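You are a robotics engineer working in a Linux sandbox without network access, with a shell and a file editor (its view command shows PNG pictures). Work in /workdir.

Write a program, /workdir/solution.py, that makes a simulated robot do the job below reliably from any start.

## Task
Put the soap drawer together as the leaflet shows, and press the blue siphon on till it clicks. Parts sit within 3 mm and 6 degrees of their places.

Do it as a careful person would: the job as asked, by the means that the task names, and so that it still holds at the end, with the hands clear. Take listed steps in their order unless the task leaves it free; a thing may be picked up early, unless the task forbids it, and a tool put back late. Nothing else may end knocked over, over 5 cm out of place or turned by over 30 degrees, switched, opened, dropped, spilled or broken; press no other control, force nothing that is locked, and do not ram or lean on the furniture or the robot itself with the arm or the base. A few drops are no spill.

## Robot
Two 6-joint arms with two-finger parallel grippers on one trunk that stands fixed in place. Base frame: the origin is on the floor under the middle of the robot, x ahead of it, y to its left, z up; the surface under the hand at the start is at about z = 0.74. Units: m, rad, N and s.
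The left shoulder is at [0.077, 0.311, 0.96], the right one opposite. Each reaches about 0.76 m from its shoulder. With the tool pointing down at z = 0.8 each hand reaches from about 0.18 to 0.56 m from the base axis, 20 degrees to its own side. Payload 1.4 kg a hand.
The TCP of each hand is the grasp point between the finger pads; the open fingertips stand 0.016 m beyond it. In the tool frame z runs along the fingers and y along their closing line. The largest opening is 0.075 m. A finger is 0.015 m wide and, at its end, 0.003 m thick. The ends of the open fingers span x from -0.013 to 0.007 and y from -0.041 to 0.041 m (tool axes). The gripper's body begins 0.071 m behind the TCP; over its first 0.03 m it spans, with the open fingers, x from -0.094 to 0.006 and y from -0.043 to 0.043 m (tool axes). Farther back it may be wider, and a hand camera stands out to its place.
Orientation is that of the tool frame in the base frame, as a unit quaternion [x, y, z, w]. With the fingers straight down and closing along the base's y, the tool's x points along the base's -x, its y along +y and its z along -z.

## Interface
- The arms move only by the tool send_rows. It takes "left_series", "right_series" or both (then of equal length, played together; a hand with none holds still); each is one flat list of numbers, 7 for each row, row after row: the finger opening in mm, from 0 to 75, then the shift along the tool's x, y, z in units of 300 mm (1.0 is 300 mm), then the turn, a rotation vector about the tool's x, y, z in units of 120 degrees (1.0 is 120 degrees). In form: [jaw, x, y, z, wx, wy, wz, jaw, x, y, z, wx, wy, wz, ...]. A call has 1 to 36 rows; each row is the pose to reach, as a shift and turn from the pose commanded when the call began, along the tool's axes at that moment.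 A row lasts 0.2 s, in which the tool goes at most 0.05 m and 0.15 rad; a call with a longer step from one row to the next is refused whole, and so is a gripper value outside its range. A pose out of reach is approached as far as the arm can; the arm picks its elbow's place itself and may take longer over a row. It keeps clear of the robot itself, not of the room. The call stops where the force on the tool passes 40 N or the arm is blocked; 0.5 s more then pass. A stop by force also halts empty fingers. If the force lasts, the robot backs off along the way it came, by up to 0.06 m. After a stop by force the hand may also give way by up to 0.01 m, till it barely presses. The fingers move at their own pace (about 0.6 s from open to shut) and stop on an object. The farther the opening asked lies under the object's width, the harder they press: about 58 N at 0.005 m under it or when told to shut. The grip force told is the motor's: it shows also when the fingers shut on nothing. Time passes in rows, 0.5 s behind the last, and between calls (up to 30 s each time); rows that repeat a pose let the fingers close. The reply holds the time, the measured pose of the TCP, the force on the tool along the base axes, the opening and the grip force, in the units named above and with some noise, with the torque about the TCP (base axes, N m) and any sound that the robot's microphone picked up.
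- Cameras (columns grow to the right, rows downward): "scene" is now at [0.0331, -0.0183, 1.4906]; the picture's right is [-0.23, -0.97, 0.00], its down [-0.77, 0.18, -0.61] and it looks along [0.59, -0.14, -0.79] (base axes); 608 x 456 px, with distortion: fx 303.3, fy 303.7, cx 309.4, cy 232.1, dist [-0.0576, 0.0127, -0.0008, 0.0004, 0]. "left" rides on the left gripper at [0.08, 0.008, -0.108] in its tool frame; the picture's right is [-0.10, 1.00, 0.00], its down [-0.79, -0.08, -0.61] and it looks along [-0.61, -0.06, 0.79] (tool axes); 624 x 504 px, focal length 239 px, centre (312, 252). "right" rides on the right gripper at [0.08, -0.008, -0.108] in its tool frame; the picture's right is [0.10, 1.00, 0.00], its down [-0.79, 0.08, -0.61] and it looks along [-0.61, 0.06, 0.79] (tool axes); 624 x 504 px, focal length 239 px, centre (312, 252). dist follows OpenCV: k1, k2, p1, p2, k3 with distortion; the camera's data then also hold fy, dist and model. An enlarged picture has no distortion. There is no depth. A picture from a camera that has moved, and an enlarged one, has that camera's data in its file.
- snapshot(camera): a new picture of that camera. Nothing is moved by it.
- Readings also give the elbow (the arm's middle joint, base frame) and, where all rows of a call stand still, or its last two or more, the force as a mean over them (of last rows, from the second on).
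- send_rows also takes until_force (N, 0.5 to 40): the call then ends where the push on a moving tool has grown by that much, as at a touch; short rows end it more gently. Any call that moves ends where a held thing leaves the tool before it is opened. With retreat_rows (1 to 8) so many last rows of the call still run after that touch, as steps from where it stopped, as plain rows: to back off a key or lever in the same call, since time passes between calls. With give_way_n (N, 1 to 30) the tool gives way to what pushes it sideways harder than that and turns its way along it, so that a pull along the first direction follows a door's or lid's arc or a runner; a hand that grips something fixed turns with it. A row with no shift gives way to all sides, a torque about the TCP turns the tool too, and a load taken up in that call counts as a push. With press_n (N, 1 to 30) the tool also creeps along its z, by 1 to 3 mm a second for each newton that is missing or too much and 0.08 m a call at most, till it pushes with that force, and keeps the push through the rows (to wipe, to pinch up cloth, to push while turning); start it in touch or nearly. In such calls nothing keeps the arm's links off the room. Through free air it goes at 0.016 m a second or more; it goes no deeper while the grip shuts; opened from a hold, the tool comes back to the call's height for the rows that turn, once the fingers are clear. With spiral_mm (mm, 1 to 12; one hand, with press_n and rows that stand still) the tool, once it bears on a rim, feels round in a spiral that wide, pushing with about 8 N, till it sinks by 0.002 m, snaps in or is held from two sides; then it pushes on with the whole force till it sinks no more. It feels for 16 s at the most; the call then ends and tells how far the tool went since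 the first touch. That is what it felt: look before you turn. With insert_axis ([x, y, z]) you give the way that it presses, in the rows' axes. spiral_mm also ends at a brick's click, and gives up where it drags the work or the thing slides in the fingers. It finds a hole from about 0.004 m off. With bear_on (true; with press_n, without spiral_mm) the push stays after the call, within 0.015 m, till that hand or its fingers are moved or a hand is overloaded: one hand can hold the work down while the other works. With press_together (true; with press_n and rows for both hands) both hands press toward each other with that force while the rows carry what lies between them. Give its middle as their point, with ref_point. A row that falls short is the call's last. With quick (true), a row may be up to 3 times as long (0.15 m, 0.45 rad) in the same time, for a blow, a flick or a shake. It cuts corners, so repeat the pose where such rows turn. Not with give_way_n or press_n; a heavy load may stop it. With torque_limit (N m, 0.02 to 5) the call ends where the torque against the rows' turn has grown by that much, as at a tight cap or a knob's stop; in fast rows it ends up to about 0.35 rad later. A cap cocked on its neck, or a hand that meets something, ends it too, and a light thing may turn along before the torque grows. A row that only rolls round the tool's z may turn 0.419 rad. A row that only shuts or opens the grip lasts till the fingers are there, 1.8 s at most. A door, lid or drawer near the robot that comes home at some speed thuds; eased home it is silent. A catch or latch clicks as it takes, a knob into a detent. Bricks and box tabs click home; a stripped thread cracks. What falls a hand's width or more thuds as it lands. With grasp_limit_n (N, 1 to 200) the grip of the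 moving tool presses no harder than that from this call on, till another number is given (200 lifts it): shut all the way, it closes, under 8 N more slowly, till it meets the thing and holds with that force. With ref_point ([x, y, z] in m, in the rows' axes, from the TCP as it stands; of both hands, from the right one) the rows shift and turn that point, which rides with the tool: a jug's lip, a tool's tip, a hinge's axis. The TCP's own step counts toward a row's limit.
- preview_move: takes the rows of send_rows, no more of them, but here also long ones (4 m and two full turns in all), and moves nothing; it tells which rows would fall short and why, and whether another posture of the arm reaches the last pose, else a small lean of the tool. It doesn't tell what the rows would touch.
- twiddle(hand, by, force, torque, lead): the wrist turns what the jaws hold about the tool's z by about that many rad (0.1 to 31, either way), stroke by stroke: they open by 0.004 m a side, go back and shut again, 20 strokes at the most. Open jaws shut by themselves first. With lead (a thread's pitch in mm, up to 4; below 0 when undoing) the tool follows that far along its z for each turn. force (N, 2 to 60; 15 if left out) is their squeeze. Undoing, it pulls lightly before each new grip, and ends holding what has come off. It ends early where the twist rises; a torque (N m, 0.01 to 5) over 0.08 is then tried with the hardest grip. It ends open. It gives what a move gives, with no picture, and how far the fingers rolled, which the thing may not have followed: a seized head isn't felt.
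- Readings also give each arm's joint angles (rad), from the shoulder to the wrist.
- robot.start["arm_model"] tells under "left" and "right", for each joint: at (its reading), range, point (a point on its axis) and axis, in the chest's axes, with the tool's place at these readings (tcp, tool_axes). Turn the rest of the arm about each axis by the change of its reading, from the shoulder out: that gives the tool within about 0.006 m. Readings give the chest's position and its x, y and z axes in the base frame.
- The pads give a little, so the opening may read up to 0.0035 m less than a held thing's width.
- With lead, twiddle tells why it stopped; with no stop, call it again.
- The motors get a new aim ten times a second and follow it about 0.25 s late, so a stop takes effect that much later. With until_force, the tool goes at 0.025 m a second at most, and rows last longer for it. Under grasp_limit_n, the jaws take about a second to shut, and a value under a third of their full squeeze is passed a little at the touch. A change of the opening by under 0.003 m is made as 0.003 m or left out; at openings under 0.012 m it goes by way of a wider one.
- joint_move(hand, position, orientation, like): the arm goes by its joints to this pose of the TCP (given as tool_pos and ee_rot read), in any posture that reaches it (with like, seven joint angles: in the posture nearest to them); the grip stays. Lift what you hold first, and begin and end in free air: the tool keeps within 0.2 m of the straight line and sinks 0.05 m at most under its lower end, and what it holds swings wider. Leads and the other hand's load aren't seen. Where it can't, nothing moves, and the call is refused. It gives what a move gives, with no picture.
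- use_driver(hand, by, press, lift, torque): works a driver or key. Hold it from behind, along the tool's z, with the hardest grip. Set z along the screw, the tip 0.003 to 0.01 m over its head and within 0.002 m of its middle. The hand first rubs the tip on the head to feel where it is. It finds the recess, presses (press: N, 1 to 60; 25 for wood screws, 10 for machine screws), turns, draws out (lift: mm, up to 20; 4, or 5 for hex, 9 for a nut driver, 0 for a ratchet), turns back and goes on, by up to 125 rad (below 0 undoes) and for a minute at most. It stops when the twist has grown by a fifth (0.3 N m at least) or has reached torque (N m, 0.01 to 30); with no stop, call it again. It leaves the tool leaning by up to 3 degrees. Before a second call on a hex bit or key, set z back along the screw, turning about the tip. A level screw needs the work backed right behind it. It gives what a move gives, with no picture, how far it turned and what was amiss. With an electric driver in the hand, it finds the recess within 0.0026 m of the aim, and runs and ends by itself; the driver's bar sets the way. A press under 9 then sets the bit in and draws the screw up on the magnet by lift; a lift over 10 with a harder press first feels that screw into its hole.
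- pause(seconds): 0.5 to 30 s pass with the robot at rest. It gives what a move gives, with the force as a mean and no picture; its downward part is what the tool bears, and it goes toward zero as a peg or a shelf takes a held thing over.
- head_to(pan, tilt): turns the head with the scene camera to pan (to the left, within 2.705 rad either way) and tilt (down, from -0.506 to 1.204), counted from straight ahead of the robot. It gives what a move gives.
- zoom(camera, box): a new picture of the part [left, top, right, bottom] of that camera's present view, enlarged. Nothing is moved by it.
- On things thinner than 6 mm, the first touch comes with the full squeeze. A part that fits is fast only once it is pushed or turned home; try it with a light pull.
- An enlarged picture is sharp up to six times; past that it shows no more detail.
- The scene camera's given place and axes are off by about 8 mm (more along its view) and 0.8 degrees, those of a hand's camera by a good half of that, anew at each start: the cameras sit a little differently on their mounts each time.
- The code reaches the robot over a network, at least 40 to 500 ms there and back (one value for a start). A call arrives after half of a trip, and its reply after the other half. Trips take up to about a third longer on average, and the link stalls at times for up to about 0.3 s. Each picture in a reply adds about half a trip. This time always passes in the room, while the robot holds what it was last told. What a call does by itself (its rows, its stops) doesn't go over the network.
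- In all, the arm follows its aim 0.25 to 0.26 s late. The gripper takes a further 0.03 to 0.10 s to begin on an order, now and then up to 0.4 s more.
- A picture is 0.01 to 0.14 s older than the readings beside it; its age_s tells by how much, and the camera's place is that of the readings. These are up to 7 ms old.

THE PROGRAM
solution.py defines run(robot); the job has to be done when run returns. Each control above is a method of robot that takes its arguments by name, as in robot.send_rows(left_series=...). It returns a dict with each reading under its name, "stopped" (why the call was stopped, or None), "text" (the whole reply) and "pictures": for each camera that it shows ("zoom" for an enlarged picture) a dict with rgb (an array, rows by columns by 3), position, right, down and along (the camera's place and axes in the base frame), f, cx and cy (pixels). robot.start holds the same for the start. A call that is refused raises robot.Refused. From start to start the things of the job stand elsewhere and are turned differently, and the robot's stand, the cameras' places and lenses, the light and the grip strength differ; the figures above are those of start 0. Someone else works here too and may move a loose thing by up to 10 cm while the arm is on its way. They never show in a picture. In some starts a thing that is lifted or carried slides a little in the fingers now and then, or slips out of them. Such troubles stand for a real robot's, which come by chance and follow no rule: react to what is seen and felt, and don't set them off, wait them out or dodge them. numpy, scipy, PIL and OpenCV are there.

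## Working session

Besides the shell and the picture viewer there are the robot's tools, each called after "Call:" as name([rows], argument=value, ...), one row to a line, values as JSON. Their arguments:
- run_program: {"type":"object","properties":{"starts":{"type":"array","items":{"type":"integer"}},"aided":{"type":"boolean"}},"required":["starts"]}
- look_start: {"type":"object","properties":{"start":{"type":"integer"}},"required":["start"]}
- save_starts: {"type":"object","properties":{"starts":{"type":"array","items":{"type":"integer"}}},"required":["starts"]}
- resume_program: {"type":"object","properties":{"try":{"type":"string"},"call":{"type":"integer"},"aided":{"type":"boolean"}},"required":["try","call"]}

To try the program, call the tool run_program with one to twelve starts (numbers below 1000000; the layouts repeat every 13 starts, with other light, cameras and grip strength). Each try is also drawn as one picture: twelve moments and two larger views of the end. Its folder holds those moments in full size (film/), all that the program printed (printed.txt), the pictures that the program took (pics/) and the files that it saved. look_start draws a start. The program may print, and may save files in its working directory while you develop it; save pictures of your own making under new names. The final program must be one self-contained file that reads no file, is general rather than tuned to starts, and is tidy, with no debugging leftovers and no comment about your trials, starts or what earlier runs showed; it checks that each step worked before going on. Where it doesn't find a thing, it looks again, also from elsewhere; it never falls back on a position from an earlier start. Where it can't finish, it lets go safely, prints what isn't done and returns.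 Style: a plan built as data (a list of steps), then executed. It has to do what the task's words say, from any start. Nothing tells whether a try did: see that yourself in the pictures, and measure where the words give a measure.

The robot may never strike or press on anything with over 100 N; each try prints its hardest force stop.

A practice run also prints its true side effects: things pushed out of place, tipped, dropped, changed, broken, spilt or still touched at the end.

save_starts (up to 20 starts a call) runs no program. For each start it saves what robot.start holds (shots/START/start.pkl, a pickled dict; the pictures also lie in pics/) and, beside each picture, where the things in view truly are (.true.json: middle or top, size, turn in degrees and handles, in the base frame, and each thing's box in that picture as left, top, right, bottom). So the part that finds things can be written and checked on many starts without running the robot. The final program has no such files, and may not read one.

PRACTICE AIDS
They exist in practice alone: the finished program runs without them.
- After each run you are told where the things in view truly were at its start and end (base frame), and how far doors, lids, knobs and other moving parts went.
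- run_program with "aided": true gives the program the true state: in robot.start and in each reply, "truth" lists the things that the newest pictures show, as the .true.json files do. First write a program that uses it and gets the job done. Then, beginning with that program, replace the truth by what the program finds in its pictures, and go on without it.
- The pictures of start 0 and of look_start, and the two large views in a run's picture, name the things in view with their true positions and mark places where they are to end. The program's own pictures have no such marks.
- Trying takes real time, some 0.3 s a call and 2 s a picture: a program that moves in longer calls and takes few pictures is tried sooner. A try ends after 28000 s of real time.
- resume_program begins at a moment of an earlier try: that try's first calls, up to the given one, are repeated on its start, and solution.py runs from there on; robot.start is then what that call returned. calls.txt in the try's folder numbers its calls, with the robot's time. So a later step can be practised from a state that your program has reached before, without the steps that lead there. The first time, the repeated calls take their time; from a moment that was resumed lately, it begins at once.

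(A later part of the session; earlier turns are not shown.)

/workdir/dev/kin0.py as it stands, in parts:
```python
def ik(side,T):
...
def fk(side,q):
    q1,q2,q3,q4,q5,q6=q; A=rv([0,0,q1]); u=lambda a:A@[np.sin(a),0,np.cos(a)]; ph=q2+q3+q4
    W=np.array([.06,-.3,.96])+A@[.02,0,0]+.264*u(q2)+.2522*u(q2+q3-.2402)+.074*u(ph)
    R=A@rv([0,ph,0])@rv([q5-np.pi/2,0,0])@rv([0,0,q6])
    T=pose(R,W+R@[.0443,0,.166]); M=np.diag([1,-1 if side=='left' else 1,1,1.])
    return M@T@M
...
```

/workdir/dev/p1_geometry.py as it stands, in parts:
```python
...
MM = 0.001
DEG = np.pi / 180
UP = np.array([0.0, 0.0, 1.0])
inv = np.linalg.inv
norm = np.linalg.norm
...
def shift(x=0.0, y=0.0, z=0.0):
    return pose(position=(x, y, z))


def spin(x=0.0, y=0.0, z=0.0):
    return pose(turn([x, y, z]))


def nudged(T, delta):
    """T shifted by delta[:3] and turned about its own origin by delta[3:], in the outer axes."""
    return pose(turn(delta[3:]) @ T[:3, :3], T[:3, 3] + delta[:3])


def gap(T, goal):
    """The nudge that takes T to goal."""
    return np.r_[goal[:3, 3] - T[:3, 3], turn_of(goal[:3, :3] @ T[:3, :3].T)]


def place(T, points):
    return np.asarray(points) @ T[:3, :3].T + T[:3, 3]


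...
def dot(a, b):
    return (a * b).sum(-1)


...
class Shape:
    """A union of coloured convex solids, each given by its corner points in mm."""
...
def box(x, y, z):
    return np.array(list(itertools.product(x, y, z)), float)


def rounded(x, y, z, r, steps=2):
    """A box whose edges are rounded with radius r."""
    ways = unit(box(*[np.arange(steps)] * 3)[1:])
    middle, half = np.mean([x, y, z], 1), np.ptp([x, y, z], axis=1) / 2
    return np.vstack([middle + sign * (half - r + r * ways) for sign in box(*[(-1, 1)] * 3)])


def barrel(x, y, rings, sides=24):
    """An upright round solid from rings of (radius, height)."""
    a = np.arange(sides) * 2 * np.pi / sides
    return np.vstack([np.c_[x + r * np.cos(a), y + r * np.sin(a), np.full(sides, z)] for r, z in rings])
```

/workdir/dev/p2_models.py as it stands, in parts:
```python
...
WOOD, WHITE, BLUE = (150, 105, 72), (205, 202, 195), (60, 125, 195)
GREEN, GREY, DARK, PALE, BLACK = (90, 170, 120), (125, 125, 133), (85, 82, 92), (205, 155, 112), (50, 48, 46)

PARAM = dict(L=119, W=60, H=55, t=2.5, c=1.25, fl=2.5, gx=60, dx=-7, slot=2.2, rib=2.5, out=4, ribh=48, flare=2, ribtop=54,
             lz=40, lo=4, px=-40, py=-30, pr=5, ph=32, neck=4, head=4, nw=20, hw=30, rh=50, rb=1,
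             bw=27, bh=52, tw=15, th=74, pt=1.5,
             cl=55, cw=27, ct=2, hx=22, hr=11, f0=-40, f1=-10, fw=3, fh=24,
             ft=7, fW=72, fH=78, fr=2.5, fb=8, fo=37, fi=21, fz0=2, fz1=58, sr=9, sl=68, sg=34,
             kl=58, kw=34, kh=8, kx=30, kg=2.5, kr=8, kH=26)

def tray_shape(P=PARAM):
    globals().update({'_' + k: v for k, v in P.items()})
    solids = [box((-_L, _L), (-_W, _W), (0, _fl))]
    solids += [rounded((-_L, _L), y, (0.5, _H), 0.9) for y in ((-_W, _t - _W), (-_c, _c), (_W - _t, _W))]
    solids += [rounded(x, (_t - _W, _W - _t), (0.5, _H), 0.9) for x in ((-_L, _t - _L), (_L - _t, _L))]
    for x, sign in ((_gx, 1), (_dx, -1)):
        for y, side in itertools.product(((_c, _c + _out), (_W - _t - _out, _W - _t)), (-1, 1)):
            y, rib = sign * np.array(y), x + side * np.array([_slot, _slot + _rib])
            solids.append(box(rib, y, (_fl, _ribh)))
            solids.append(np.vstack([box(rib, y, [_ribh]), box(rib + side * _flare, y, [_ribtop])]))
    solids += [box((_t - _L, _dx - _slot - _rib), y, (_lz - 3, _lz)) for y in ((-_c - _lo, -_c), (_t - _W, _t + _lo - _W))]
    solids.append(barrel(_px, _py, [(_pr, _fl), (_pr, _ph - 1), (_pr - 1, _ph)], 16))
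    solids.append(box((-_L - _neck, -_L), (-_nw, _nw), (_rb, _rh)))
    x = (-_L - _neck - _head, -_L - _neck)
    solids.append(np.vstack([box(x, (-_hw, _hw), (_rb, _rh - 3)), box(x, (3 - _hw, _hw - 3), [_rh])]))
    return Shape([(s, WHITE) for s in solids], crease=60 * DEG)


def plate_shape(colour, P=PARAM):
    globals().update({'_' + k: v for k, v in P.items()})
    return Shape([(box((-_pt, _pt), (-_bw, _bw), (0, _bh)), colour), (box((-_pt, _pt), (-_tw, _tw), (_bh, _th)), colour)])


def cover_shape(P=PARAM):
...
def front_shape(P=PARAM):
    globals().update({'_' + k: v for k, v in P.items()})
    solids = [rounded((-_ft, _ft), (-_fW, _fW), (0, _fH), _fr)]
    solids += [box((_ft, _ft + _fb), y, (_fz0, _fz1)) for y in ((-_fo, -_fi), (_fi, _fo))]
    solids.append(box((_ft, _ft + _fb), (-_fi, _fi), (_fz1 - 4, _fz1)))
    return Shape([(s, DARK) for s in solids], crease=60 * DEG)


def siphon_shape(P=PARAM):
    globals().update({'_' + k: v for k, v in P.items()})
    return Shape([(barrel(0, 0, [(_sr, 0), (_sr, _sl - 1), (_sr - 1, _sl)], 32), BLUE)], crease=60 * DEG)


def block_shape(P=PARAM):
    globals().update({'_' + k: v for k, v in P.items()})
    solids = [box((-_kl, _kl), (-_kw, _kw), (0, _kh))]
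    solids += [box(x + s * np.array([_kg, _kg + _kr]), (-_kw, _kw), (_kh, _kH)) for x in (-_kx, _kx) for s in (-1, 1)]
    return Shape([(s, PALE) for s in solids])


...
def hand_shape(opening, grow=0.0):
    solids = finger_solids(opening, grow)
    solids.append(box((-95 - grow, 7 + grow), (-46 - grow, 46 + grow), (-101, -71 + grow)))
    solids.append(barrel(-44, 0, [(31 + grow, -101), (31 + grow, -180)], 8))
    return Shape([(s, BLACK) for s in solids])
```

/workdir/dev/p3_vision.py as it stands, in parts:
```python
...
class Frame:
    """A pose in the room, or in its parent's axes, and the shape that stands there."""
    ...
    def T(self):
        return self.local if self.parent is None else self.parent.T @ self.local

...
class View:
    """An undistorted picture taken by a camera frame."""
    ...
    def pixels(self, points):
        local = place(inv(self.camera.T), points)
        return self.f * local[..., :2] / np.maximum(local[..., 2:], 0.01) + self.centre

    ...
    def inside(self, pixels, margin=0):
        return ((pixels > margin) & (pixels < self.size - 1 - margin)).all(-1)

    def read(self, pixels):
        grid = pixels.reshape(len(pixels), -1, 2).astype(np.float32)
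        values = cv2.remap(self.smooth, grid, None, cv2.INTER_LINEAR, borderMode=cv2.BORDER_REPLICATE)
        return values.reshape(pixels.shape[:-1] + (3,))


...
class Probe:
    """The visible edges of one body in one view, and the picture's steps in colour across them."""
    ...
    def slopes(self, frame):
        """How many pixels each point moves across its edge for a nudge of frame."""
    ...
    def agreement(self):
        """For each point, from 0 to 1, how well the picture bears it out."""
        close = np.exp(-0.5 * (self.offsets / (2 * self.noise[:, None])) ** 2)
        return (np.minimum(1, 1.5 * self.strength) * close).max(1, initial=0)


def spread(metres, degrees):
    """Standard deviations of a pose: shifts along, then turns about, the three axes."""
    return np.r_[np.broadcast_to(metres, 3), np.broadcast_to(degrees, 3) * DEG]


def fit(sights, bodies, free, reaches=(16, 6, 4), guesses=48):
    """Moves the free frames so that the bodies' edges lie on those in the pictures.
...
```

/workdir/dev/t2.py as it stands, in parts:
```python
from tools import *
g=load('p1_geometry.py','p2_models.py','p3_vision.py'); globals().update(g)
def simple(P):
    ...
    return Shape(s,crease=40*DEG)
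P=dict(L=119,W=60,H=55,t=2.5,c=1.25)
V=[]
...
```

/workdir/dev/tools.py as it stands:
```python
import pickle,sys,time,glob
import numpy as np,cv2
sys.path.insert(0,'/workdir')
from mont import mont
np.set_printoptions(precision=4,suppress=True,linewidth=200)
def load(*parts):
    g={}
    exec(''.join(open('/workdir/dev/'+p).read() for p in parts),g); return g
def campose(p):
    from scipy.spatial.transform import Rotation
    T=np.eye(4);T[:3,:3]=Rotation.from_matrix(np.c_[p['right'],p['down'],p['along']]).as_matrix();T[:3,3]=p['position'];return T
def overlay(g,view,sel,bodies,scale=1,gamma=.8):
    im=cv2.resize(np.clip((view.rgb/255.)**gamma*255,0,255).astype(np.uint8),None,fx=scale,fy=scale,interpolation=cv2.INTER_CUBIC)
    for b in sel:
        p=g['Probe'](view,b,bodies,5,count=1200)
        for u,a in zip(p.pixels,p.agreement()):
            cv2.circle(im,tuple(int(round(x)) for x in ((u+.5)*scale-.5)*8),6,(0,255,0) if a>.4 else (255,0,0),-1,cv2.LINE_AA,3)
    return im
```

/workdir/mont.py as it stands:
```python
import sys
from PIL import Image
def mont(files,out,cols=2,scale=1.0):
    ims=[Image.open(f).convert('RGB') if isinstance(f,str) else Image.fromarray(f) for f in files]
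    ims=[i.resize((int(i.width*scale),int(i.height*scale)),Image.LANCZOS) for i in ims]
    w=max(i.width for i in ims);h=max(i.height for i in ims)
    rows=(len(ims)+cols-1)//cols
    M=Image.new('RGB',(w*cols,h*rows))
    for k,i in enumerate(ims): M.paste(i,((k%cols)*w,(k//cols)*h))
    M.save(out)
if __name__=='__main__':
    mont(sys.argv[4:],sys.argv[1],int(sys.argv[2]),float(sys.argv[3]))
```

```bash
cd /workdir/dev; cat >> tools.py <<'E'
def ortho(g,views,org,ax,ay,xr,yr,res,occl,q=50,front=None):
    """views: list of (View, body Frame, [bodies]); plane in body mm"""
    xs=np.arange(xr[0],xr[1],res)+res/2; ys=np.arange(yr[1],yr[0],-res)-res/2
    P=(np.array(org)+xs[None,:,None]*np.array(ax)+ys[:,None,None]*np.array(ay))*1e-3
    st=[]
    for v,b,bodies in views:
        eye=v.camera.T[:3,3]; e=g['place'](np.linalg.inv(b.T),eye); d=g['unit'](e-P.mean((0,1)))
        if front is not None and d@front<.3: continue
        W=g['place'](b.T,P); px=v.pixels(W); im=v.read(px)
        sub=W[::6,::6].reshape(-1,3); dep,_,_=g['render'](v,v.pixels(sub),bodies)
        vis=(dep>np.linalg.norm(sub-eye,axis=1)-occl).reshape(W[::6,::6].shape[:2]).astype(np.uint8)
        vis=cv2.resize(vis,P.shape[1::-1],interpolation=cv2.INTER_NEAREST)>0
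        im[~(vis&v.inside(px,1))]=np.nan; st.append(im/np.percentile(v.rgb,97)*220)
    import warnings; warnings.simplefilter('ignore')
    im=np.nan_to_num(np.nanmean(st,0)); 
    lo,hi=np.percentile(im[im>0],[.5,99.8]); im=np.clip((im-lo)/(hi-lo)*255,0,255).astype(np.uint8).copy()
    for x in range(int(np.ceil(xr[0])),int(xr[1])+1):
        u=int((x-xr[0])/res); cv2.line(im,(u,0),(u,14 if x%5==0 else 6),(255,255,0),1)
        if x%5==0: im[::6,min(u,im.shape[1]-1)]=(255,0,0)
        if x%10==0: cv2.putText(im,str(x),(u+2,26),0,.45,(0,255,255),1)
    for y in range(int(np.ceil(yr[0])),int(yr[1])+1):
        u=int((yr[1]-y)/res); cv2.line(im,(0,u),(14 if y%5==0 else 6,u),(255,255,0),1)
        if y%5==0: im[min(u,im.shape[0]-1),::6]=(255,0,0)
        if y%10==0: cv2.putText(im,str(y),(15,u-2),0,.45,(0,255,255),1)
    return im
E
sed -i 's/^P=dict(L=119,/P=dict(L=119.5,/; s/^for L in(118.*/for L in():/; s/^print(np.round.*//' t2.py; cat >> t2.py <<'E'
vs=[(v,tray,[tray,tool]) for st,w,v,v0,tray,tool,sc in V]
X,Y,Z=np.eye(3)
ims=[ortho(g,vs,(0,-53.5,0),X,Z,(-30,20),(20,60),.1,.003,front=Y),
 ortho(g,vs,(0,53.5,0),X,Z,(25,75),(20,60),.1,.003,front=-Y),
 ortho(g,vs,(0,0,53),X,Y,(-25,25),(-25,15),.1,.003),
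 ortho(g,vs,(0,0,33),X,Y,(-65,-15),(-50,-10),.1,.003),
 ortho(g,vs,(0,0,50),X,Y,(-145,-95),(0,40),.1,.008),
 ortho(g,vs,(-127.5,0,0),-Y,Z,(-10,40),(20,60),.1,.003,front=-X)]
mont(ims,'/tmp/a.png',3,1)
E
python3 t2.py
```

```text
(no output)
```

View /tmp/a.png

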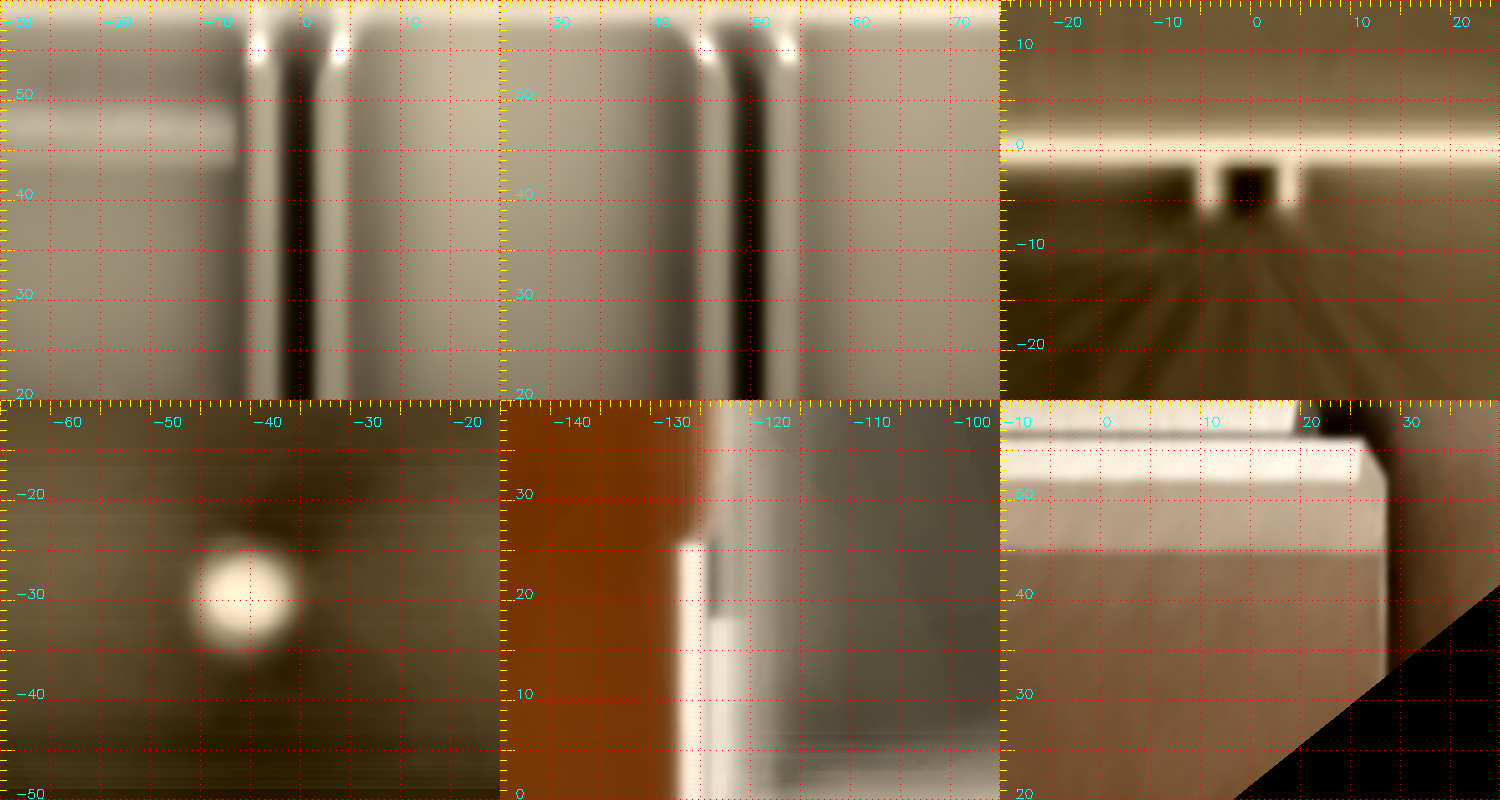

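```bash
cd /workdir/dev; python3 - <<'E'
s=open('p2_models.py').read()
a=s.index('PARAM = dict(');b=s.index('             bw=27')
s=s[:a]+'''PARAM = dict(L=120, W=60, H=55, t=2.5, c=1.25, fl=2.5, gx=50, dx=0, slot=2, rib=3, out=4.5, ribh=48, flare=1.5, ribtop=53,
             lz=45, lo=4, px=-40, py=-29.4, pr=5, ph=33, neck=4, head=4, nw=18, hw=28, rh=50, rb=0.5,
'''+s[b:]
a=s.index('def tray_shape');b=s.index('def plate_shape')
s=s[:a]+'''def tray_shape(P=PARAM):
    globals().update({'_' + k: v for k, v in P.items()})
    solids = [rounded((-_L, _L), y, (0, _H), 0.8) for y in ((-_W, _t - _W), (-_c, _c), (_W - _t, _W))]
    solids += [rounded(x, (_t - _W, _W - _t), (0, _H), 0.8) for x in ((-_L, _t - _L), (_L - _t, _L))]
    for x, sign in ((_gx, 1), (_dx, -1)):
        for y, side in itertools.product(((_c, _c + _out), (_W - _t - _out, _W - _t)), (-1, 1)):
            y, rib = sign * np.array(y), x + side * np.array([_slot, _slot + _rib])
            solids.append(np.vstack([box(rib, y, (_fl, _ribh)), box(rib + side * np.array([_flare, 0]), y, [_ribtop])]))
    solids.append(box((-_L - _neck, -_L), (-_nw, _nw), (_rb, _rh)))
    x = np.array([-_L - _neck - _head, -_L - _neck])
    solids.append(np.vstack([box(x, (-_hw, _hw), (_rb, _rh - 5.5)), box(x + [0.7, -0.7], (2 - _hw, _hw - 2), [_rh])]))
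    ledges = [box((_t - _L, _dx - 6.5), y, (_lz - 3, _lz)) for y in ((-_c - _lo, -_c), (_t - _W, _t + _lo - _W))]
    peg = barrel(_px, _py, [(_pr, _fl), (_pr, _ph - 1), (_pr - 1, _ph)], 16)
    floor = box((1 - _L, _L - 1), (1 - _W, _W - 1), (0, _fl))
    return Shape([(s, WHITE) for s in solids + ledges + [peg]] + [(floor, (135, 133, 128))], crease=40 * DEG)


'''+s[b:]
open('p2_models.py','w').write(s)
E
cat > t3.py <<'E'
from tools import *
g=load('p1_geometry.py','p2_models.py','p3_vision.py'); globals().update(g)
FLAT=spread([.004,.004,.0001],[.05,.05,2])
SH=dict(tray=tray_shape(),gauge=plate_shape(GREEN),divider=plate_shape(GREY),cover=cover_shape(),front=front_shape(),siphon=siphon_shape(),block=block_shape())
def truth_pose(n,T):
    t=T[dict(tray='soap drawer tray',gauge='liquid gauge',divider='drawer divider',cover='softener cover',front='drawer front',siphon='siphon',block='liquid gauge')[n]]
    c=np.array(t['centre']);R=spin(z=t['yaw']*DEG)
    if n=='block': c=(c+T['drawer divider']['centre'])/2-R[:3,0]*.0013; c[2]=.753
    if n=='siphon': R=R@spin(y=np.pi/2)
    if n in('gauge','divider'): R=R@spin(y=2*DEG)
    return shift(*c)@R@shift(*-SH[n].middle)
ZN={'soap drawer tray':['tray'],'slotted block':['block','gauge','divider'],'softener cover':['cover'],'drawer front':['front'],'siphon':['siphon']}
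def setup():
  V=[]
  for st in(0,3,6,9):
    D=pickle.load(open(f'/workdir/runs/006_start{st}/data.pkl','rb'))
    B={n:Frame(n,SH[n],truth_pose(n,D['truth'])) for n in SH}; al=list(B.values())
    sc=Frame('scene',None,campose(D['scene'])); S=[(View(D['zoom'][k],sc),B[n]) for k in ZN for n in ZN[k]]
    fit([(View(D['scene'],sc),b) for b in al],al,{sc:spread(.008,.8)},(12,5))
    r=fit(S,al,{sc:spread(.008,.8),**{b:spread([.0005,.0005,.0001],[.1,.1,.5]) for b in al}},(12,5,4))
    print(st,{b.name:round(float(x[0]),2) for b,x in r.items()})
    for v,b in S: V.append(dict(st=st,v=v,b=b,al=al,free=None))
    for w in D['views']:
        tool=Frame('tool',hand_shape(75,4),w['read'].copy()); cam=Frame('cam',None,inv(w['read'])@campose(w['pic']),tool)
        v0=View(w['pic'],cam);r=fit([(v0,b) for b in al],al+[tool],{tool:spread(.008,3)},(30,12,5),96)
        v=View(w['zoom'],cam);bs=[B[n] for n in ZN[w['name']]]
        r2=fit([(v,b) for b in bs]+[(v0,b) for b in al],al+[tool],{tool:spread(.003,1)},(12,5,4))
        for b in bs: V.append(dict(st=st,v=v,v0=v0,b=b,al=al+[tool],free=tool,w=w,sc=r2[b][0]))
  return V
if __name__=='__main__':
    V=setup()
    ims=[]
    for n,ks in(('front',(1,2,5,7,10,14)),('cover',(1,4)),('gauge',(1,6)),('siphon',(2,8))):
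        L=[x for x in V if x['b'].name==n]; print(n,np.round([x.get('sc',0) for x in L],1))
        for k in ks: x=L[k]; ims.append(overlay(g,x['v'],x['al'][:7],x['al'],gamma=.6 if n=='front' else .9))
    mont(ims,'/tmp/a.png',4,.8)
E
python3 t3.py
```

```text
0 {'tray': 0.74, 'block': 0.64, 'gauge': 0.75, 'divider': 0.72, 'cover': 0.81, 'front': 0.9, 'siphon': 0.92}
3 {'tray': 0.77, 'block': 0.75, 'gauge': 0.59, 'divider': 0.56, 'cover': 0.8, 'front': 0.79, 'siphon': 0.86}
6 {'tray': 0.75, 'block': 0.67, 'gauge': 0.63, 'divider': 0.6, 'cover': 0.83, 'front': 0.65, 'siphon': 0.89}
9 {'tray': 0.83, 'block': 0.75, 'gauge': 0.57, 'divider': 0.55, 'cover': 0.83, 'front': 0.7, 'siphon': 0.91}
front [0.  0.7 0.6 0.9 0.  0.9 0.7 0.8 0.  0.7 0.7 0.7 0.  0.7 0.7 0.8]
cover [0.  0.8 0.8 0.  0.8 0.8 0.  0.8 0.8 0.  0.8 0.8]
gauge [0.  0.6 0.6 0.7 0.  0.5 0.5 0.6 0.  0.6 0.6 0.6 0.  0.5 0.6 0.7]
siphon [0.  0.9 0.9 0.  1.  0.9 0.  0.9 0.9 0. ]
```

View /tmp/a.png

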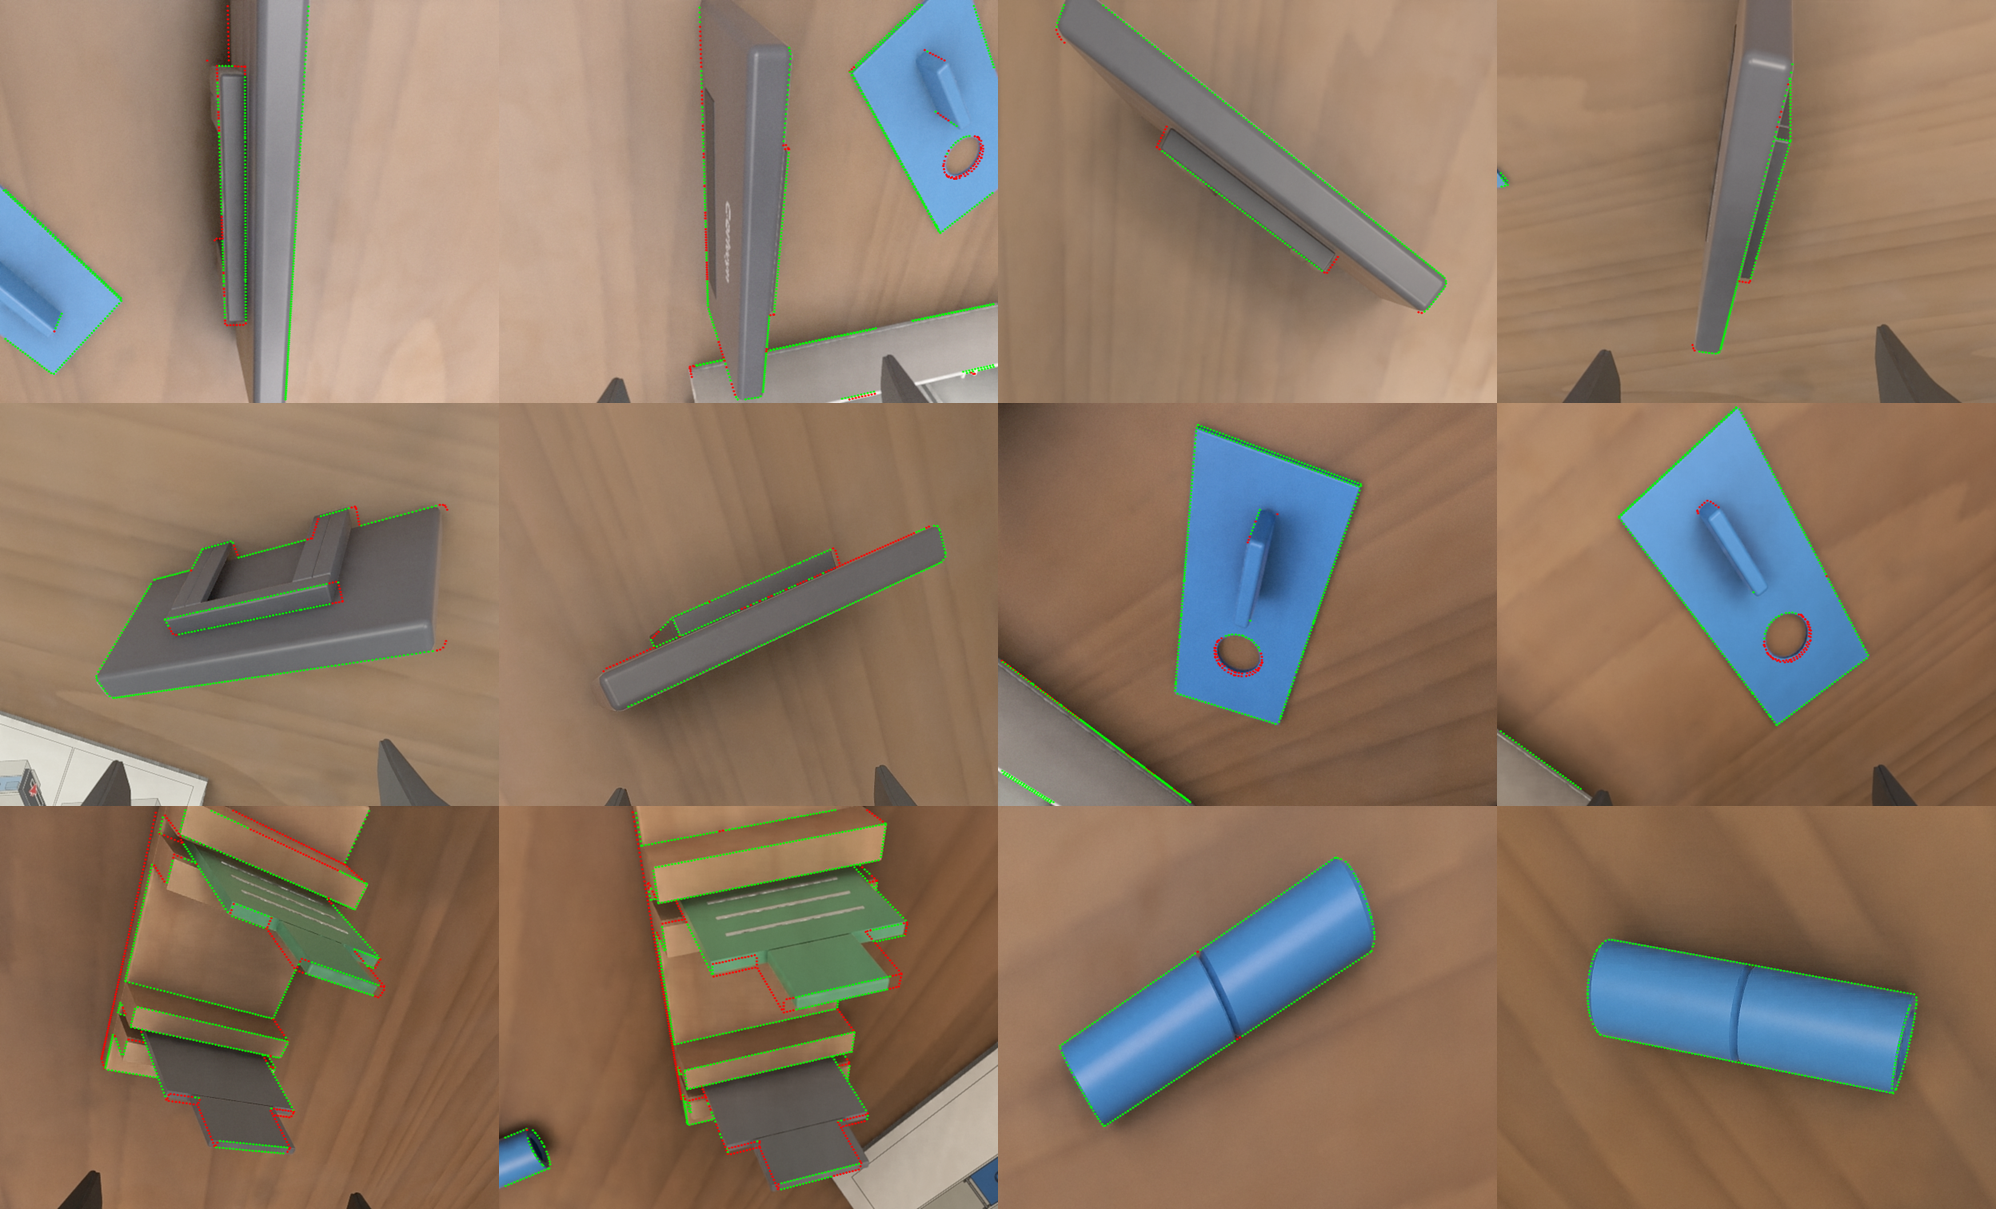

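```bash
cd /workdir/dev; cat > t4.py <<'E'
from t3 import *
import t3
def parfit(V,names,make,keys,P,reach_list,fixed={}):
    for reach in reach_list:
        sh={n:make(n,P) for n in names}
        for x in V:
            for b in x['al']:
                if b.name in sh: b.shape=sh[b.name]
        pert=[make(names[0],{**P,k:P[k]+.05}) for k in keys]
        A=np.eye(len(keys))/3**2; bb=np.zeros(len(keys)); sc=[]
        for x in V:
            b=x['b']
            if b.name not in names: continue
            T0=b.local.copy()
            fit([(x['v'],b)],x['al'],{b:spread(.0006,.4)},(6,))
            p=Probe(x['v'],b,x['al'],reach,500); sc.append(p.agreement().mean())
            J=p.slopes(b); X=place(inv(b.T),p.points); push=J[:,:3]@b.T[:3,:3]
            def near(E):
                a=E[:,0];d=E[:,1]-a; t=np.clip(dot(X[:,None]-a,d)/dot(d,d),0,1); q=a+t[...,None]*d
                return q[np.arange(len(X)),norm(q-X[:,None],axis=2).argmin(1)]
            Jp=np.stack([dot(near(s.edges)-X,push)/.05 for s in pert],1)
            w=p.strength*np.exp(-.5*(p.offsets/(reach*.45))**2); k=w.argmax(1); r=p.offsets[np.arange(len(k)),k]; w=w.max(1)/p.noise**2/6
            Hpp=(J.T*w)@J+np.diag(1/spread(.0006,.4)**2); Hpq=(J.T*w)@Jp
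            A+=(Jp.T*w)@Jp-Hpq.T@np.linalg.solve(Hpp,Hpq); bb+=(Jp.T*w)@r-Hpq.T@np.linalg.solve(Hpp,(J.T*w)@r)
            b.local=T0
        d=np.linalg.solve(A,bb); sd=np.sqrt(np.diag(inv(A)))
        for k,v in zip(keys,d): P[k]+=float(v)
    print(names,round(float(np.mean(sc)),3),', '.join(f'{k}={P[k]:.2f}~{s:.2f}' for k,s in zip(keys,sd)),flush=True)
V=setup(); P=dict(PARAM); P.update(tw=12,bh=50,hr=10,fW=71,fo=35.5)
parfit(V,['gauge','divider'],lambda n,P:plate_shape(GREEN if n=='gauge' else GREY,P),'bw bh tw th pt'.split(),P,(10,8,5,4))
parfit(V,['cover'],lambda n,P:cover_shape(P),'cl cw ct hx hr f0 f1 fw fh'.split(),P,(10,8,5,4))
parfit(V,['front'],lambda n,P:front_shape(P),'ft fW fH fr fb fo fi fz0 fz1'.split(),P,(10,8,5,4))
parfit(V,['siphon'],lambda n,P:siphon_shape(P),'sr sl'.split(),P,(5,4))
parfit(V,['block'],lambda n,P:block_shape(P),'kl kw kh kx kg kr kH'.split(),P,(10,8,5,4))
parfit(V,['tray'],lambda n,P:tray_shape(P),'L H t c fl gx dx slot rib out ribtop lz lo px py pr ph neck head nw hw rh rb'.split(),P,(5,4,4))
E
time python3 t4.py
```

```text
0 {'tray': 0.74, 'block': 0.64, 'gauge': 0.75, 'divider': 0.72, 'cover': 0.81, 'front': 0.9, 'siphon': 0.92}
3 {'tray': 0.77, 'block': 0.75, 'gauge': 0.59, 'divider': 0.56, 'cover': 0.8, 'front': 0.79, 'siphon': 0.86}
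6 {'tray': 0.75, 'block': 0.67, 'gauge': 0.63, 'divider': 0.6, 'cover': 0.83, 'front': 0.65, 'siphon': 0.89}
9 {'tray': 0.83, 'block': 0.75, 'gauge': 0.57, 'divider': 0.55, 'cover': 0.83, 'front': 0.7, 'siphon': 0.91}
['gauge', 'divider'] 0.745 bw=27.23~0.04, bh=50.46~0.20, tw=11.74~0.04, th=73.89~0.20, pt=1.49~0.01
['cover'] 0.942 cl=55.05~0.05, cw=27.05~0.02, ct=1.89~0.06, hx=21.00~0.04, hr=9.77~0.02, f0=-39.43~0.17, f1=-8.50~0.16, fw=3.03~0.11, fh=23.31~0.34
['front'] 0.827 ft=6.92~0.03, fW=71.89~0.09, fH=78.56~0.21, fr=3.52~0.16, fb=7.77~0.04, fo=35.75~0.08, fi=20.98~0.20, fz0=0.55~0.28, fz1=56.70~0.18
['siphon'] 0.96 sr=8.93~0.01, sl=67.87~0.09
['block'] 0.79 kl=57.62~0.05, kw=33.82~0.03, kh=11.14~0.13, kx=29.83~0.03, kg=2.96~0.02, kr=8.10~0.02, kH=29.45~0.13
['tray'] 0.875 L=119.85~0.03, H=54.97~0.05, t=3.24~0.01, c=1.58~0.01, fl=2.50~3.00, gx=49.91~0.04, dx=-0.00~0.04, slot=1.80~0.03, rib=3.22~0.05, out=4.08~0.05, ribtop=54.06~0.08, lz=45.49~0.06, lo=2.97~0.02, px=-39.92~0.05, py=-29.19~0.04, pr=4.97~0.03, ph=35.79~0.09, neck=3.64~0.04, head=3.96~0.05, nw=18.08~0.13, hw=27.79~0.09, rh=50.35~0.08, rb=1.08~0.58
real	3m16.665s
user	4m26.976s
sys	0m0.915s
```

```bash
cd /workdir/dev; cat > p2_models.py <<'E'

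# ---------------------------------------------------------------- the parts (mm)

WOOD, WHITE, SHADED, BLUE = (150, 105, 72), (205, 202, 195), (135, 133, 128), (60, 125, 195)
GREEN, GREY, DARK, PALE, BLACK = (90, 170, 120), (125, 125, 133), (85, 82, 92), (205, 155, 112), (50, 48, 46)

GAUGE_X, DIVIDER_X, PEG_X, BAY_Y = 50, 0, -40, 29.25


def tray_shape():
    """x runs from the T-rail to the back; the gauge's bay is at +y, the siphon's at -y."""
    solids = [rounded((-120, 120), (y - 1.55, y + 1.55), (0, 55), 0.8) for y in (-58.5, 0, 58.5)]
    solids += [rounded((x - 1.55, x + 1.55), (-57, 57), (0, 55), 0.8) for x in (-118.4, 118.4)]
    for x, bay in ((GAUGE_X, 1), (DIVIDER_X, -1)):
        for y, side in itertools.product(bay * np.array([(1.5, 5.5), (53, 57)]), (-1, 1)):
            solids.append(np.vstack([box(x + side * np.array([1.8, 5]), y, (3, 48)),
                                     box(x + side * np.array([3.3, 5]), y, [54])]))
    solids += [box((-117, -6.5), y, (42.5, 45.5)) for y in ((-4.5, -1.5), (-57, -54))]
    solids.append(barrel(PEG_X, -BAY_Y, [(5, 3), (5, 35), (4, 36)], 16))
    solids.append(box((-123.7, -120), (-18, 18), (1, 50.2)))
    solids.append(np.vstack([box((-127.7, -123.7), (-28, 28), (1, 44.5)), box((-127, -124.4), (-26, 26), [50.2])]))
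    floor = box((-119, 119), (-59, 59), (0, 3))
    return Shape([(s, WHITE) for s in solids] + [(floor, SHADED)], crease=40 * DEG)


def plate_shape(colour):
    """The gauge or the divider, upright, with its tab on top."""
    return Shape([(box((-1.5, 1.5), (-27.2, 27.2), (0, 50.3)), colour),
                  (box((-1.5, 1.5), (-11.9, 11.9), (50.3, 74)), colour)])


def cover_shape():
    """A thin plate with the siphon's hole at +x and a fin to hold it by."""
    a = np.arange(17) * np.pi / 8
    ring = np.c_[np.cos(a), np.sin(a)]
    square = 27 * ring / abs(ring).max(1, keepdims=True)
    solids = [box(x, (-27, 27), (0, 2)) for x in ((-55, -6), (48, 55))]
    for k in range(16):
        solids.append([(x + 21, y, z) for x, y in [*(10 * ring[k:k + 2]), *square[k:k + 2]] for z in (0, 2)])
    solids.append(rounded((-39.2, -8.8), (-3, 3), (0.1, 23.7), 1))
    return Shape([(s, BLUE) for s in solids], crease=60 * DEG)


def front_shape():
    """Upright, with the channel for the T-rail on its +x side."""
    solids = [rounded((-7, 7), (-72, 72), (0, 78.2), 3.3)]
    solids += [box((7, 14.8), y, (0.5, 56.5)) for y in ((-35.7, -21), (21, 35.7))]
    solids.append(box((7, 14.8), (-21, 21), (51, 56.5)))
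    return Shape([(s, DARK) for s in solids], crease=60 * DEG)


def siphon_shape():
    """Upright, with its bore at the bottom."""
    return Shape([(barrel(0, 0, [(9, 0), (9, 67), (8, 68)], 32), BLUE)], crease=60 * DEG)


def block_shape():
    solids = [box((-57.8, 57.8), (-34, 34), (0, 8))]
    solids += [box((x - 4, x + 4), (-34, 34), (8, 26)) for x in (-37, -23, 23, 37)]
    return Shape([(s, PALE) for s in solids])


def hand_shape(opening, grow=0.0):
    """Fingers, palm and wrist in the tool's axes, all made larger by grow."""
    solids = []
    for side in (-1, 1):
        cuts = [box((x0 - grow, x1 + grow), side * (opening / 2 + np.array([-0.3 * grow, thick + grow])), [z])
                for x0, x1, thick, z in ((-8, 5, 3, 16 + grow), (-20, 7, 6, -8), (-92, 7, 24, -58), (-92, 7, 24, -75))]
        solids += [np.vstack(cuts[:2]), np.vstack(cuts[1:])]
    solids.append(box((-95 - grow, 7 + grow), (-46 - grow, 46 + grow), (-101, -71 + grow)))
    solids.append(barrel(-44, 0, [(31 + grow, -101), (31 + grow, -180)], 8))
    return Shape([(s, BLACK) for s in solids])

E
cat > t5.py <<'E'
from t3 import *
k={};exec(open('base0.py').read()+open('kin0.py').read(),k)
V=setup(); rec=[]
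for x in V:
    if x['free'] is not None and x['b'].name in('tray','block','front','cover'):
        rec.append(dict(st=x['st'],side=x['w']['side'],read=x['w']['read'],q=x['w']['q'],cmd=x['w']['cmd'],true=x['free'].T,n=x['b'].name,sc=x['sc']))
pickle.dump(rec,open('armerr.pkl','wb'))
E
python3 t5.py; cat > t6.py <<'E'
from tools import *
g=load('p1_geometry.py'); globals().update(g)
k={};exec(open('base0.py').read()+open('kin0.py').read(),k); fk,ik=k['fk'],k['ik']
rec=pickle.load(open('armerr.pkl','rb'))
def jac(side,q):
    T=fk(side,q); return np.stack([gap(T,fk(side,q+1e-5*e))/1e-5 for e in np.eye(6)],1)
for st in(0,3,6,9):
  for side in('left','right'):
    R=[r for r in rec if r['st']==st and r['side']==side]
    Y=np.array([gap(r['read'],r['true']) for r in R]); W=1/spread(.001,.2)
    rows=[]
    for r in R:
        q=ik(side,r['read']); J=jac(side,q); Rt=r['read'][:3,:3]
        tau=-J[2]*1.0-(J[3:].T@np.cross(Rt@[-.044,0,-.1],[0,0,1.]))   # weight of 1 N at the palm
        p=r['read'][:3,3]-[.45,0,.74]
        world=np.eye(6)[:,[0,1,5]].copy(); world[:3,2]=np.cross(UP,p)
        rows.append(np.hstack([J*DEG*1.5,np.kron(np.eye(2),Rt)*spread(.003,.3),J*tau*5*DEG*[0,1,1,2,2,2],world*[.001,.001,.005]]))
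    A=np.array(rows)
    out=[]
    for cols in(list(range(12))+[18,19,20],range(21)):
        Ac=A[:,:,list(cols)]; M=(Ac*W[:,None]).reshape(-1,Ac.shape[2]); x=np.linalg.solve(M.T@M+np.eye(M.shape[1]),M.T@(Y*W).ravel()); res=Y-Ac@x
        out.append('res %.1fmm %.2fdeg'%(np.sqrt((res[:,:3]**2).sum(1).mean())/MM,np.sqrt((res[:,3:]**2).sum(1).mean())/DEG))
    print(st,side,len(R),'raw %.1fmm %.2fdeg'%(np.sqrt((Y[:,:3]**2).sum(1).mean())/MM,np.sqrt((Y[:,3:]**2).sum(1).mean())/DEG),out,'off',(x[:6]*1.5).round(1),'mount',(x[6:9]*3).round(1),'flex',x[13:18].round(1))
E
python3 t6.py
```

```text
0 {'tray': 0.83, 'block': 0.71, 'gauge': 0.86, 'divider': 0.64, 'cover': 0.92, 'front': 0.94, 'siphon': 0.91}
3 {'tray': 0.88, 'block': 0.74, 'gauge': 0.93, 'divider': 0.65, 'cover': 0.91, 'front': 0.93, 'siphon': 0.85}
6 {'tray': 0.83, 'block': 0.68, 'gauge': 0.91, 'divider': 0.66, 'cover': 0.95, 'front': 0.86, 'siphon': 0.88}
9 {'tray': 0.92, 'block': 0.75, 'gauge': 0.92, 'divider': 0.66, 'cover': 0.92, 'front': 0.84, 'siphon': 0.89}Traceback (most recent call last):
  File "/workdir/dev/t6.py", line 10, in <module>
    Y=np.array([gap(r['read'],r['true']) for r in R]); W=1/spread(.001,.2)
                                                           ^^^^^^
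NameError: name 'spread' is not defined
```

```bash
cd /workdir/dev; sed -i "s/g=load('p1_geometry.py')/g=load('p1_geometry.py','p2_models.py','p3_vision.py')/" t6.py; python3 t6.py
```

```text
0 left 14 raw 7.5mm 1.86deg ['res 1.5mm 0.36deg', 'res 1.3mm 0.26deg'] off [ 0.3 -1.2  1.   0.3  1.  -1.1] mount [5.1 0.1 6.2] flex [ 0.5 -0.9  1.3  0.6 -0. ]
0 right 12 raw 7.6mm 1.48deg ['res 1.5mm 0.27deg', 'res 1.3mm 0.23deg'] off [-0.3 -1.1  0.3  0.6  0.5  0.5] mount [-0.   4.  -4.3] flex [ 0.4 -0.1  0.8  0.4  0. ]
3 left 14 raw 7.6mm 3.98deg ['res 2.6mm 0.85deg', 'res 2.5mm 0.74deg'] off [-0.2 -2.8  0.1 -2.5 -2.2  1.8] mount [0.1 2.  4.1] flex [0.9 0.7 0.1 2.  0. ]
3 right 12 raw 10.5mm 4.62deg ['res 2.2mm 0.26deg', 'res 2.0mm 0.23deg'] off [-0.2  0.8 -1.4  4.2  2.1  1.4] mount [ 0.5 -1.4 -2. ] flex [-0.1  0.1  0.8 -0.   0. ]
6 left 14 raw 4.1mm 1.84deg ['res 2.9mm 0.46deg', 'res 2.8mm 0.42deg'] off [ 0.  -0.9 -0.6 -1.6 -0.1  0.8] mount [ 1.6 -0.4  0.5] flex [0.1 1.  0.3 0.6 0. ]
6 right 12 raw 3.7mm 2.20deg ['res 1.5mm 0.33deg', 'res 1.5mm 0.33deg'] off [ 0.3 -0.1 -0.2  0.7  1.6 -0.4] mount [-2.9  0.6  0.3] flex [0.1 0.3 0.3 0.4 0. ]
9 left 14 raw 6.8mm 1.30deg ['res 1.6mm 0.34deg', 'res 1.6mm 0.33deg'] off [ 0.2 -0.9  0.5 -0.6  0.8  0.8] mount [ 4.3  0.8 -3.6] flex [ 0.2  0.1  0.1 -0.  -0. ]
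9 right 12 raw 9.3mm 3.08deg ['res 2.6mm 0.34deg', 'res 2.3mm 0.33deg'] off [-1.6 -1.2  0.4  1.5 -2.7 -0.9] mount [-7.   0.   2.9] flex [ 0.7 -0.4  0.4  0.1  0. ]
```

```bash
cd /workdir/dev; cat > t7.py <<'E'
from tools import *
g=load('p1_geometry.py','p2_models.py','p3_vision.py'); globals().update(g)
def tips(op,P):
    solids=[]
    for side in(-1,1):
        cuts=[box((P['a%d'%i],P['b%d'%i]),side*(op/2+np.array([P['i'],P['t%d'%i]])),[P['z%d'%i]]) for i in range(4)]
        solids+=[np.vstack(cuts[:3]),np.vstack(cuts[2:])]
    return Shape([(s,BLACK) for s in solids],crease=np.pi)
P=dict(i=0,a0=-5,b0=3,t0=2,z0=16,a1=-14,b1=6,t1=3,z1=10,a2=-25,b2=6,t2=6.5,z2=-12,a3=-60,b3=6,t3=17,z3=-42)
A=[]
for st in(0,3,6,9):
    D=pickle.load(open(f'/workdir/runs/006_start{st}/data.pkl','rb'))
    for F in(D['fing'][:3],D['fing'][4:7]):
        m=inv(F[0]['read'])@campose(F[0]['pic']); cam=Frame('cam',None,m.copy())
        A.append((cam,m,[(View(f['zoom'],cam),f['jaw']*1000) for f in F]))
keys=[k for k in P if k not in('z1','z3')]
def one(cam,m,vs,P,reaches):
    out=[]
    for v,op in vs: out.append((v,Frame('t',tips(op,P),np.eye(4))))
    fit(out[:1],[out[0][1]],{cam:spread(.003,.05)},reaches)
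    return out
for it,reach in enumerate((12,10,8,6,5,4,4)):
    H=np.eye(len(keys))/3**2; bb=np.zeros(len(keys)); sc=[]; upd=[]
    for cam,m,vs in A:
        S=one(cam,m,vs,P,(40,12,6)) if it==0 else [(v,Frame('t',tips(op,P),np.eye(4))) for v,op in vs]
        Js,Jq,rs,ws=[],[],[],[]
        for (v,b),(_,op) in zip(S,vs):
            p=Probe(v,b,[b],reach,400); sc.append(p.agreement().mean()); X=p.points; push=p.slopes(b)[:,:3]
            def near(E):
                a=E[:,0];d=E[:,1]-a; t=np.clip(dot(X[:,None]-a,d)/dot(d,d),0,1); q=a+t[...,None]*d
                return q[np.arange(len(X)),norm(q-X[:,None],axis=2).argmin(1)]
            Jq.append(np.stack([dot(near(tips(op,{**P,k:P[k]+.05}).edges)-X,push)/.05 for k in keys],1)); Js.append(p.slopes(cam))
            w=p.strength*np.exp(-.5*(p.offsets/(reach*.45))**2); k=w.argmax(1); rs.append(p.offsets[np.arange(len(k)),k]); ws.append(w.max(1)/p.noise**2/20*(X[:,2]>-.035))
        J,Jp,r,w=map(np.concatenate,(Js,Jq,rs,ws)); L=np.diag(1/spread(.003,.3)**2)
        Hpp=(J.T*w)@J+L; Hpq=(J.T*w)@Jp; gp=(J.T*w)@r+L@gap(cam.local,m)
        H+=(Jp.T*w)@Jp-Hpq.T@np.linalg.solve(Hpp,Hpq); bb+=(Jp.T*w)@r-Hpq.T@np.linalg.solve(Hpp,gp); upd.append((cam,Hpp,Hpq,gp))
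    i=keys.index('z0');H[i,i]+=4;bb[i]+=4*(16-P['z0']); i=keys.index('b1');H[i,i]+=1;bb[i]+=1*(6.5-P['b1'])
    d=np.linalg.solve(H,bb)
    for k,x in zip(keys,d): P[k]+=float(x)
    for cam,Hpp,Hpq,gp in upd: cam.local=nudged(cam.local,np.linalg.solve(Hpp,gp-Hpq@d))
print(np.round(sc,2),{k:round(v,2) for k,v in P.items()})
G=np.array([gap(m,cam.local) for cam,m,vs in A]); print((G[:,:3]/MM).round(1).T, G[:,:3].mean(0)/MM)
ims=[]
for cam,m,vs in A[2:5]:
    for v,op in vs[::2]:
        b=Frame('t',tips(op,P),np.eye(4)); ims.append(overlay(g,v,[b],[b]))
mont(ims,'/tmp/a.png',3,.8)
E
python3 t7.py
```

```text
[0.89 0.95 0.83 0.96 0.83 0.71 0.81 0.91 0.74 0.94 0.85 0.68 0.93 0.85 0.53 0.96 0.92 0.7  0.82 0.83 0.68 0.91 0.99 0.68] {'i': 0.34, 'a0': -5.77, 'b0': 4.77, 't0': 2.89, 'z0': 16.43, 'a1': -13.03, 'b1': 6.96, 't1': 2.29, 'z1': 10, 'a2': -27.89, 'b2': 5.58, 't2': 7.52, 'z2': -11.65, 'a3': -44.33, 'b3': 5.76, 't3': 20.07, 'z3': -42}
[[ 4.5 -0.5 -1.6 -0.8  0.3 -5.   3.2 -6.7]
 [-0.4  2.3  2.6 -1.5 -0.6  0.4  1.2 -0.9]
 [ 4.  -6.3  3.4 -4.6 -2.2  0.2 -5.2  1. ]] [-0.8318  0.3848 -1.2103]
```

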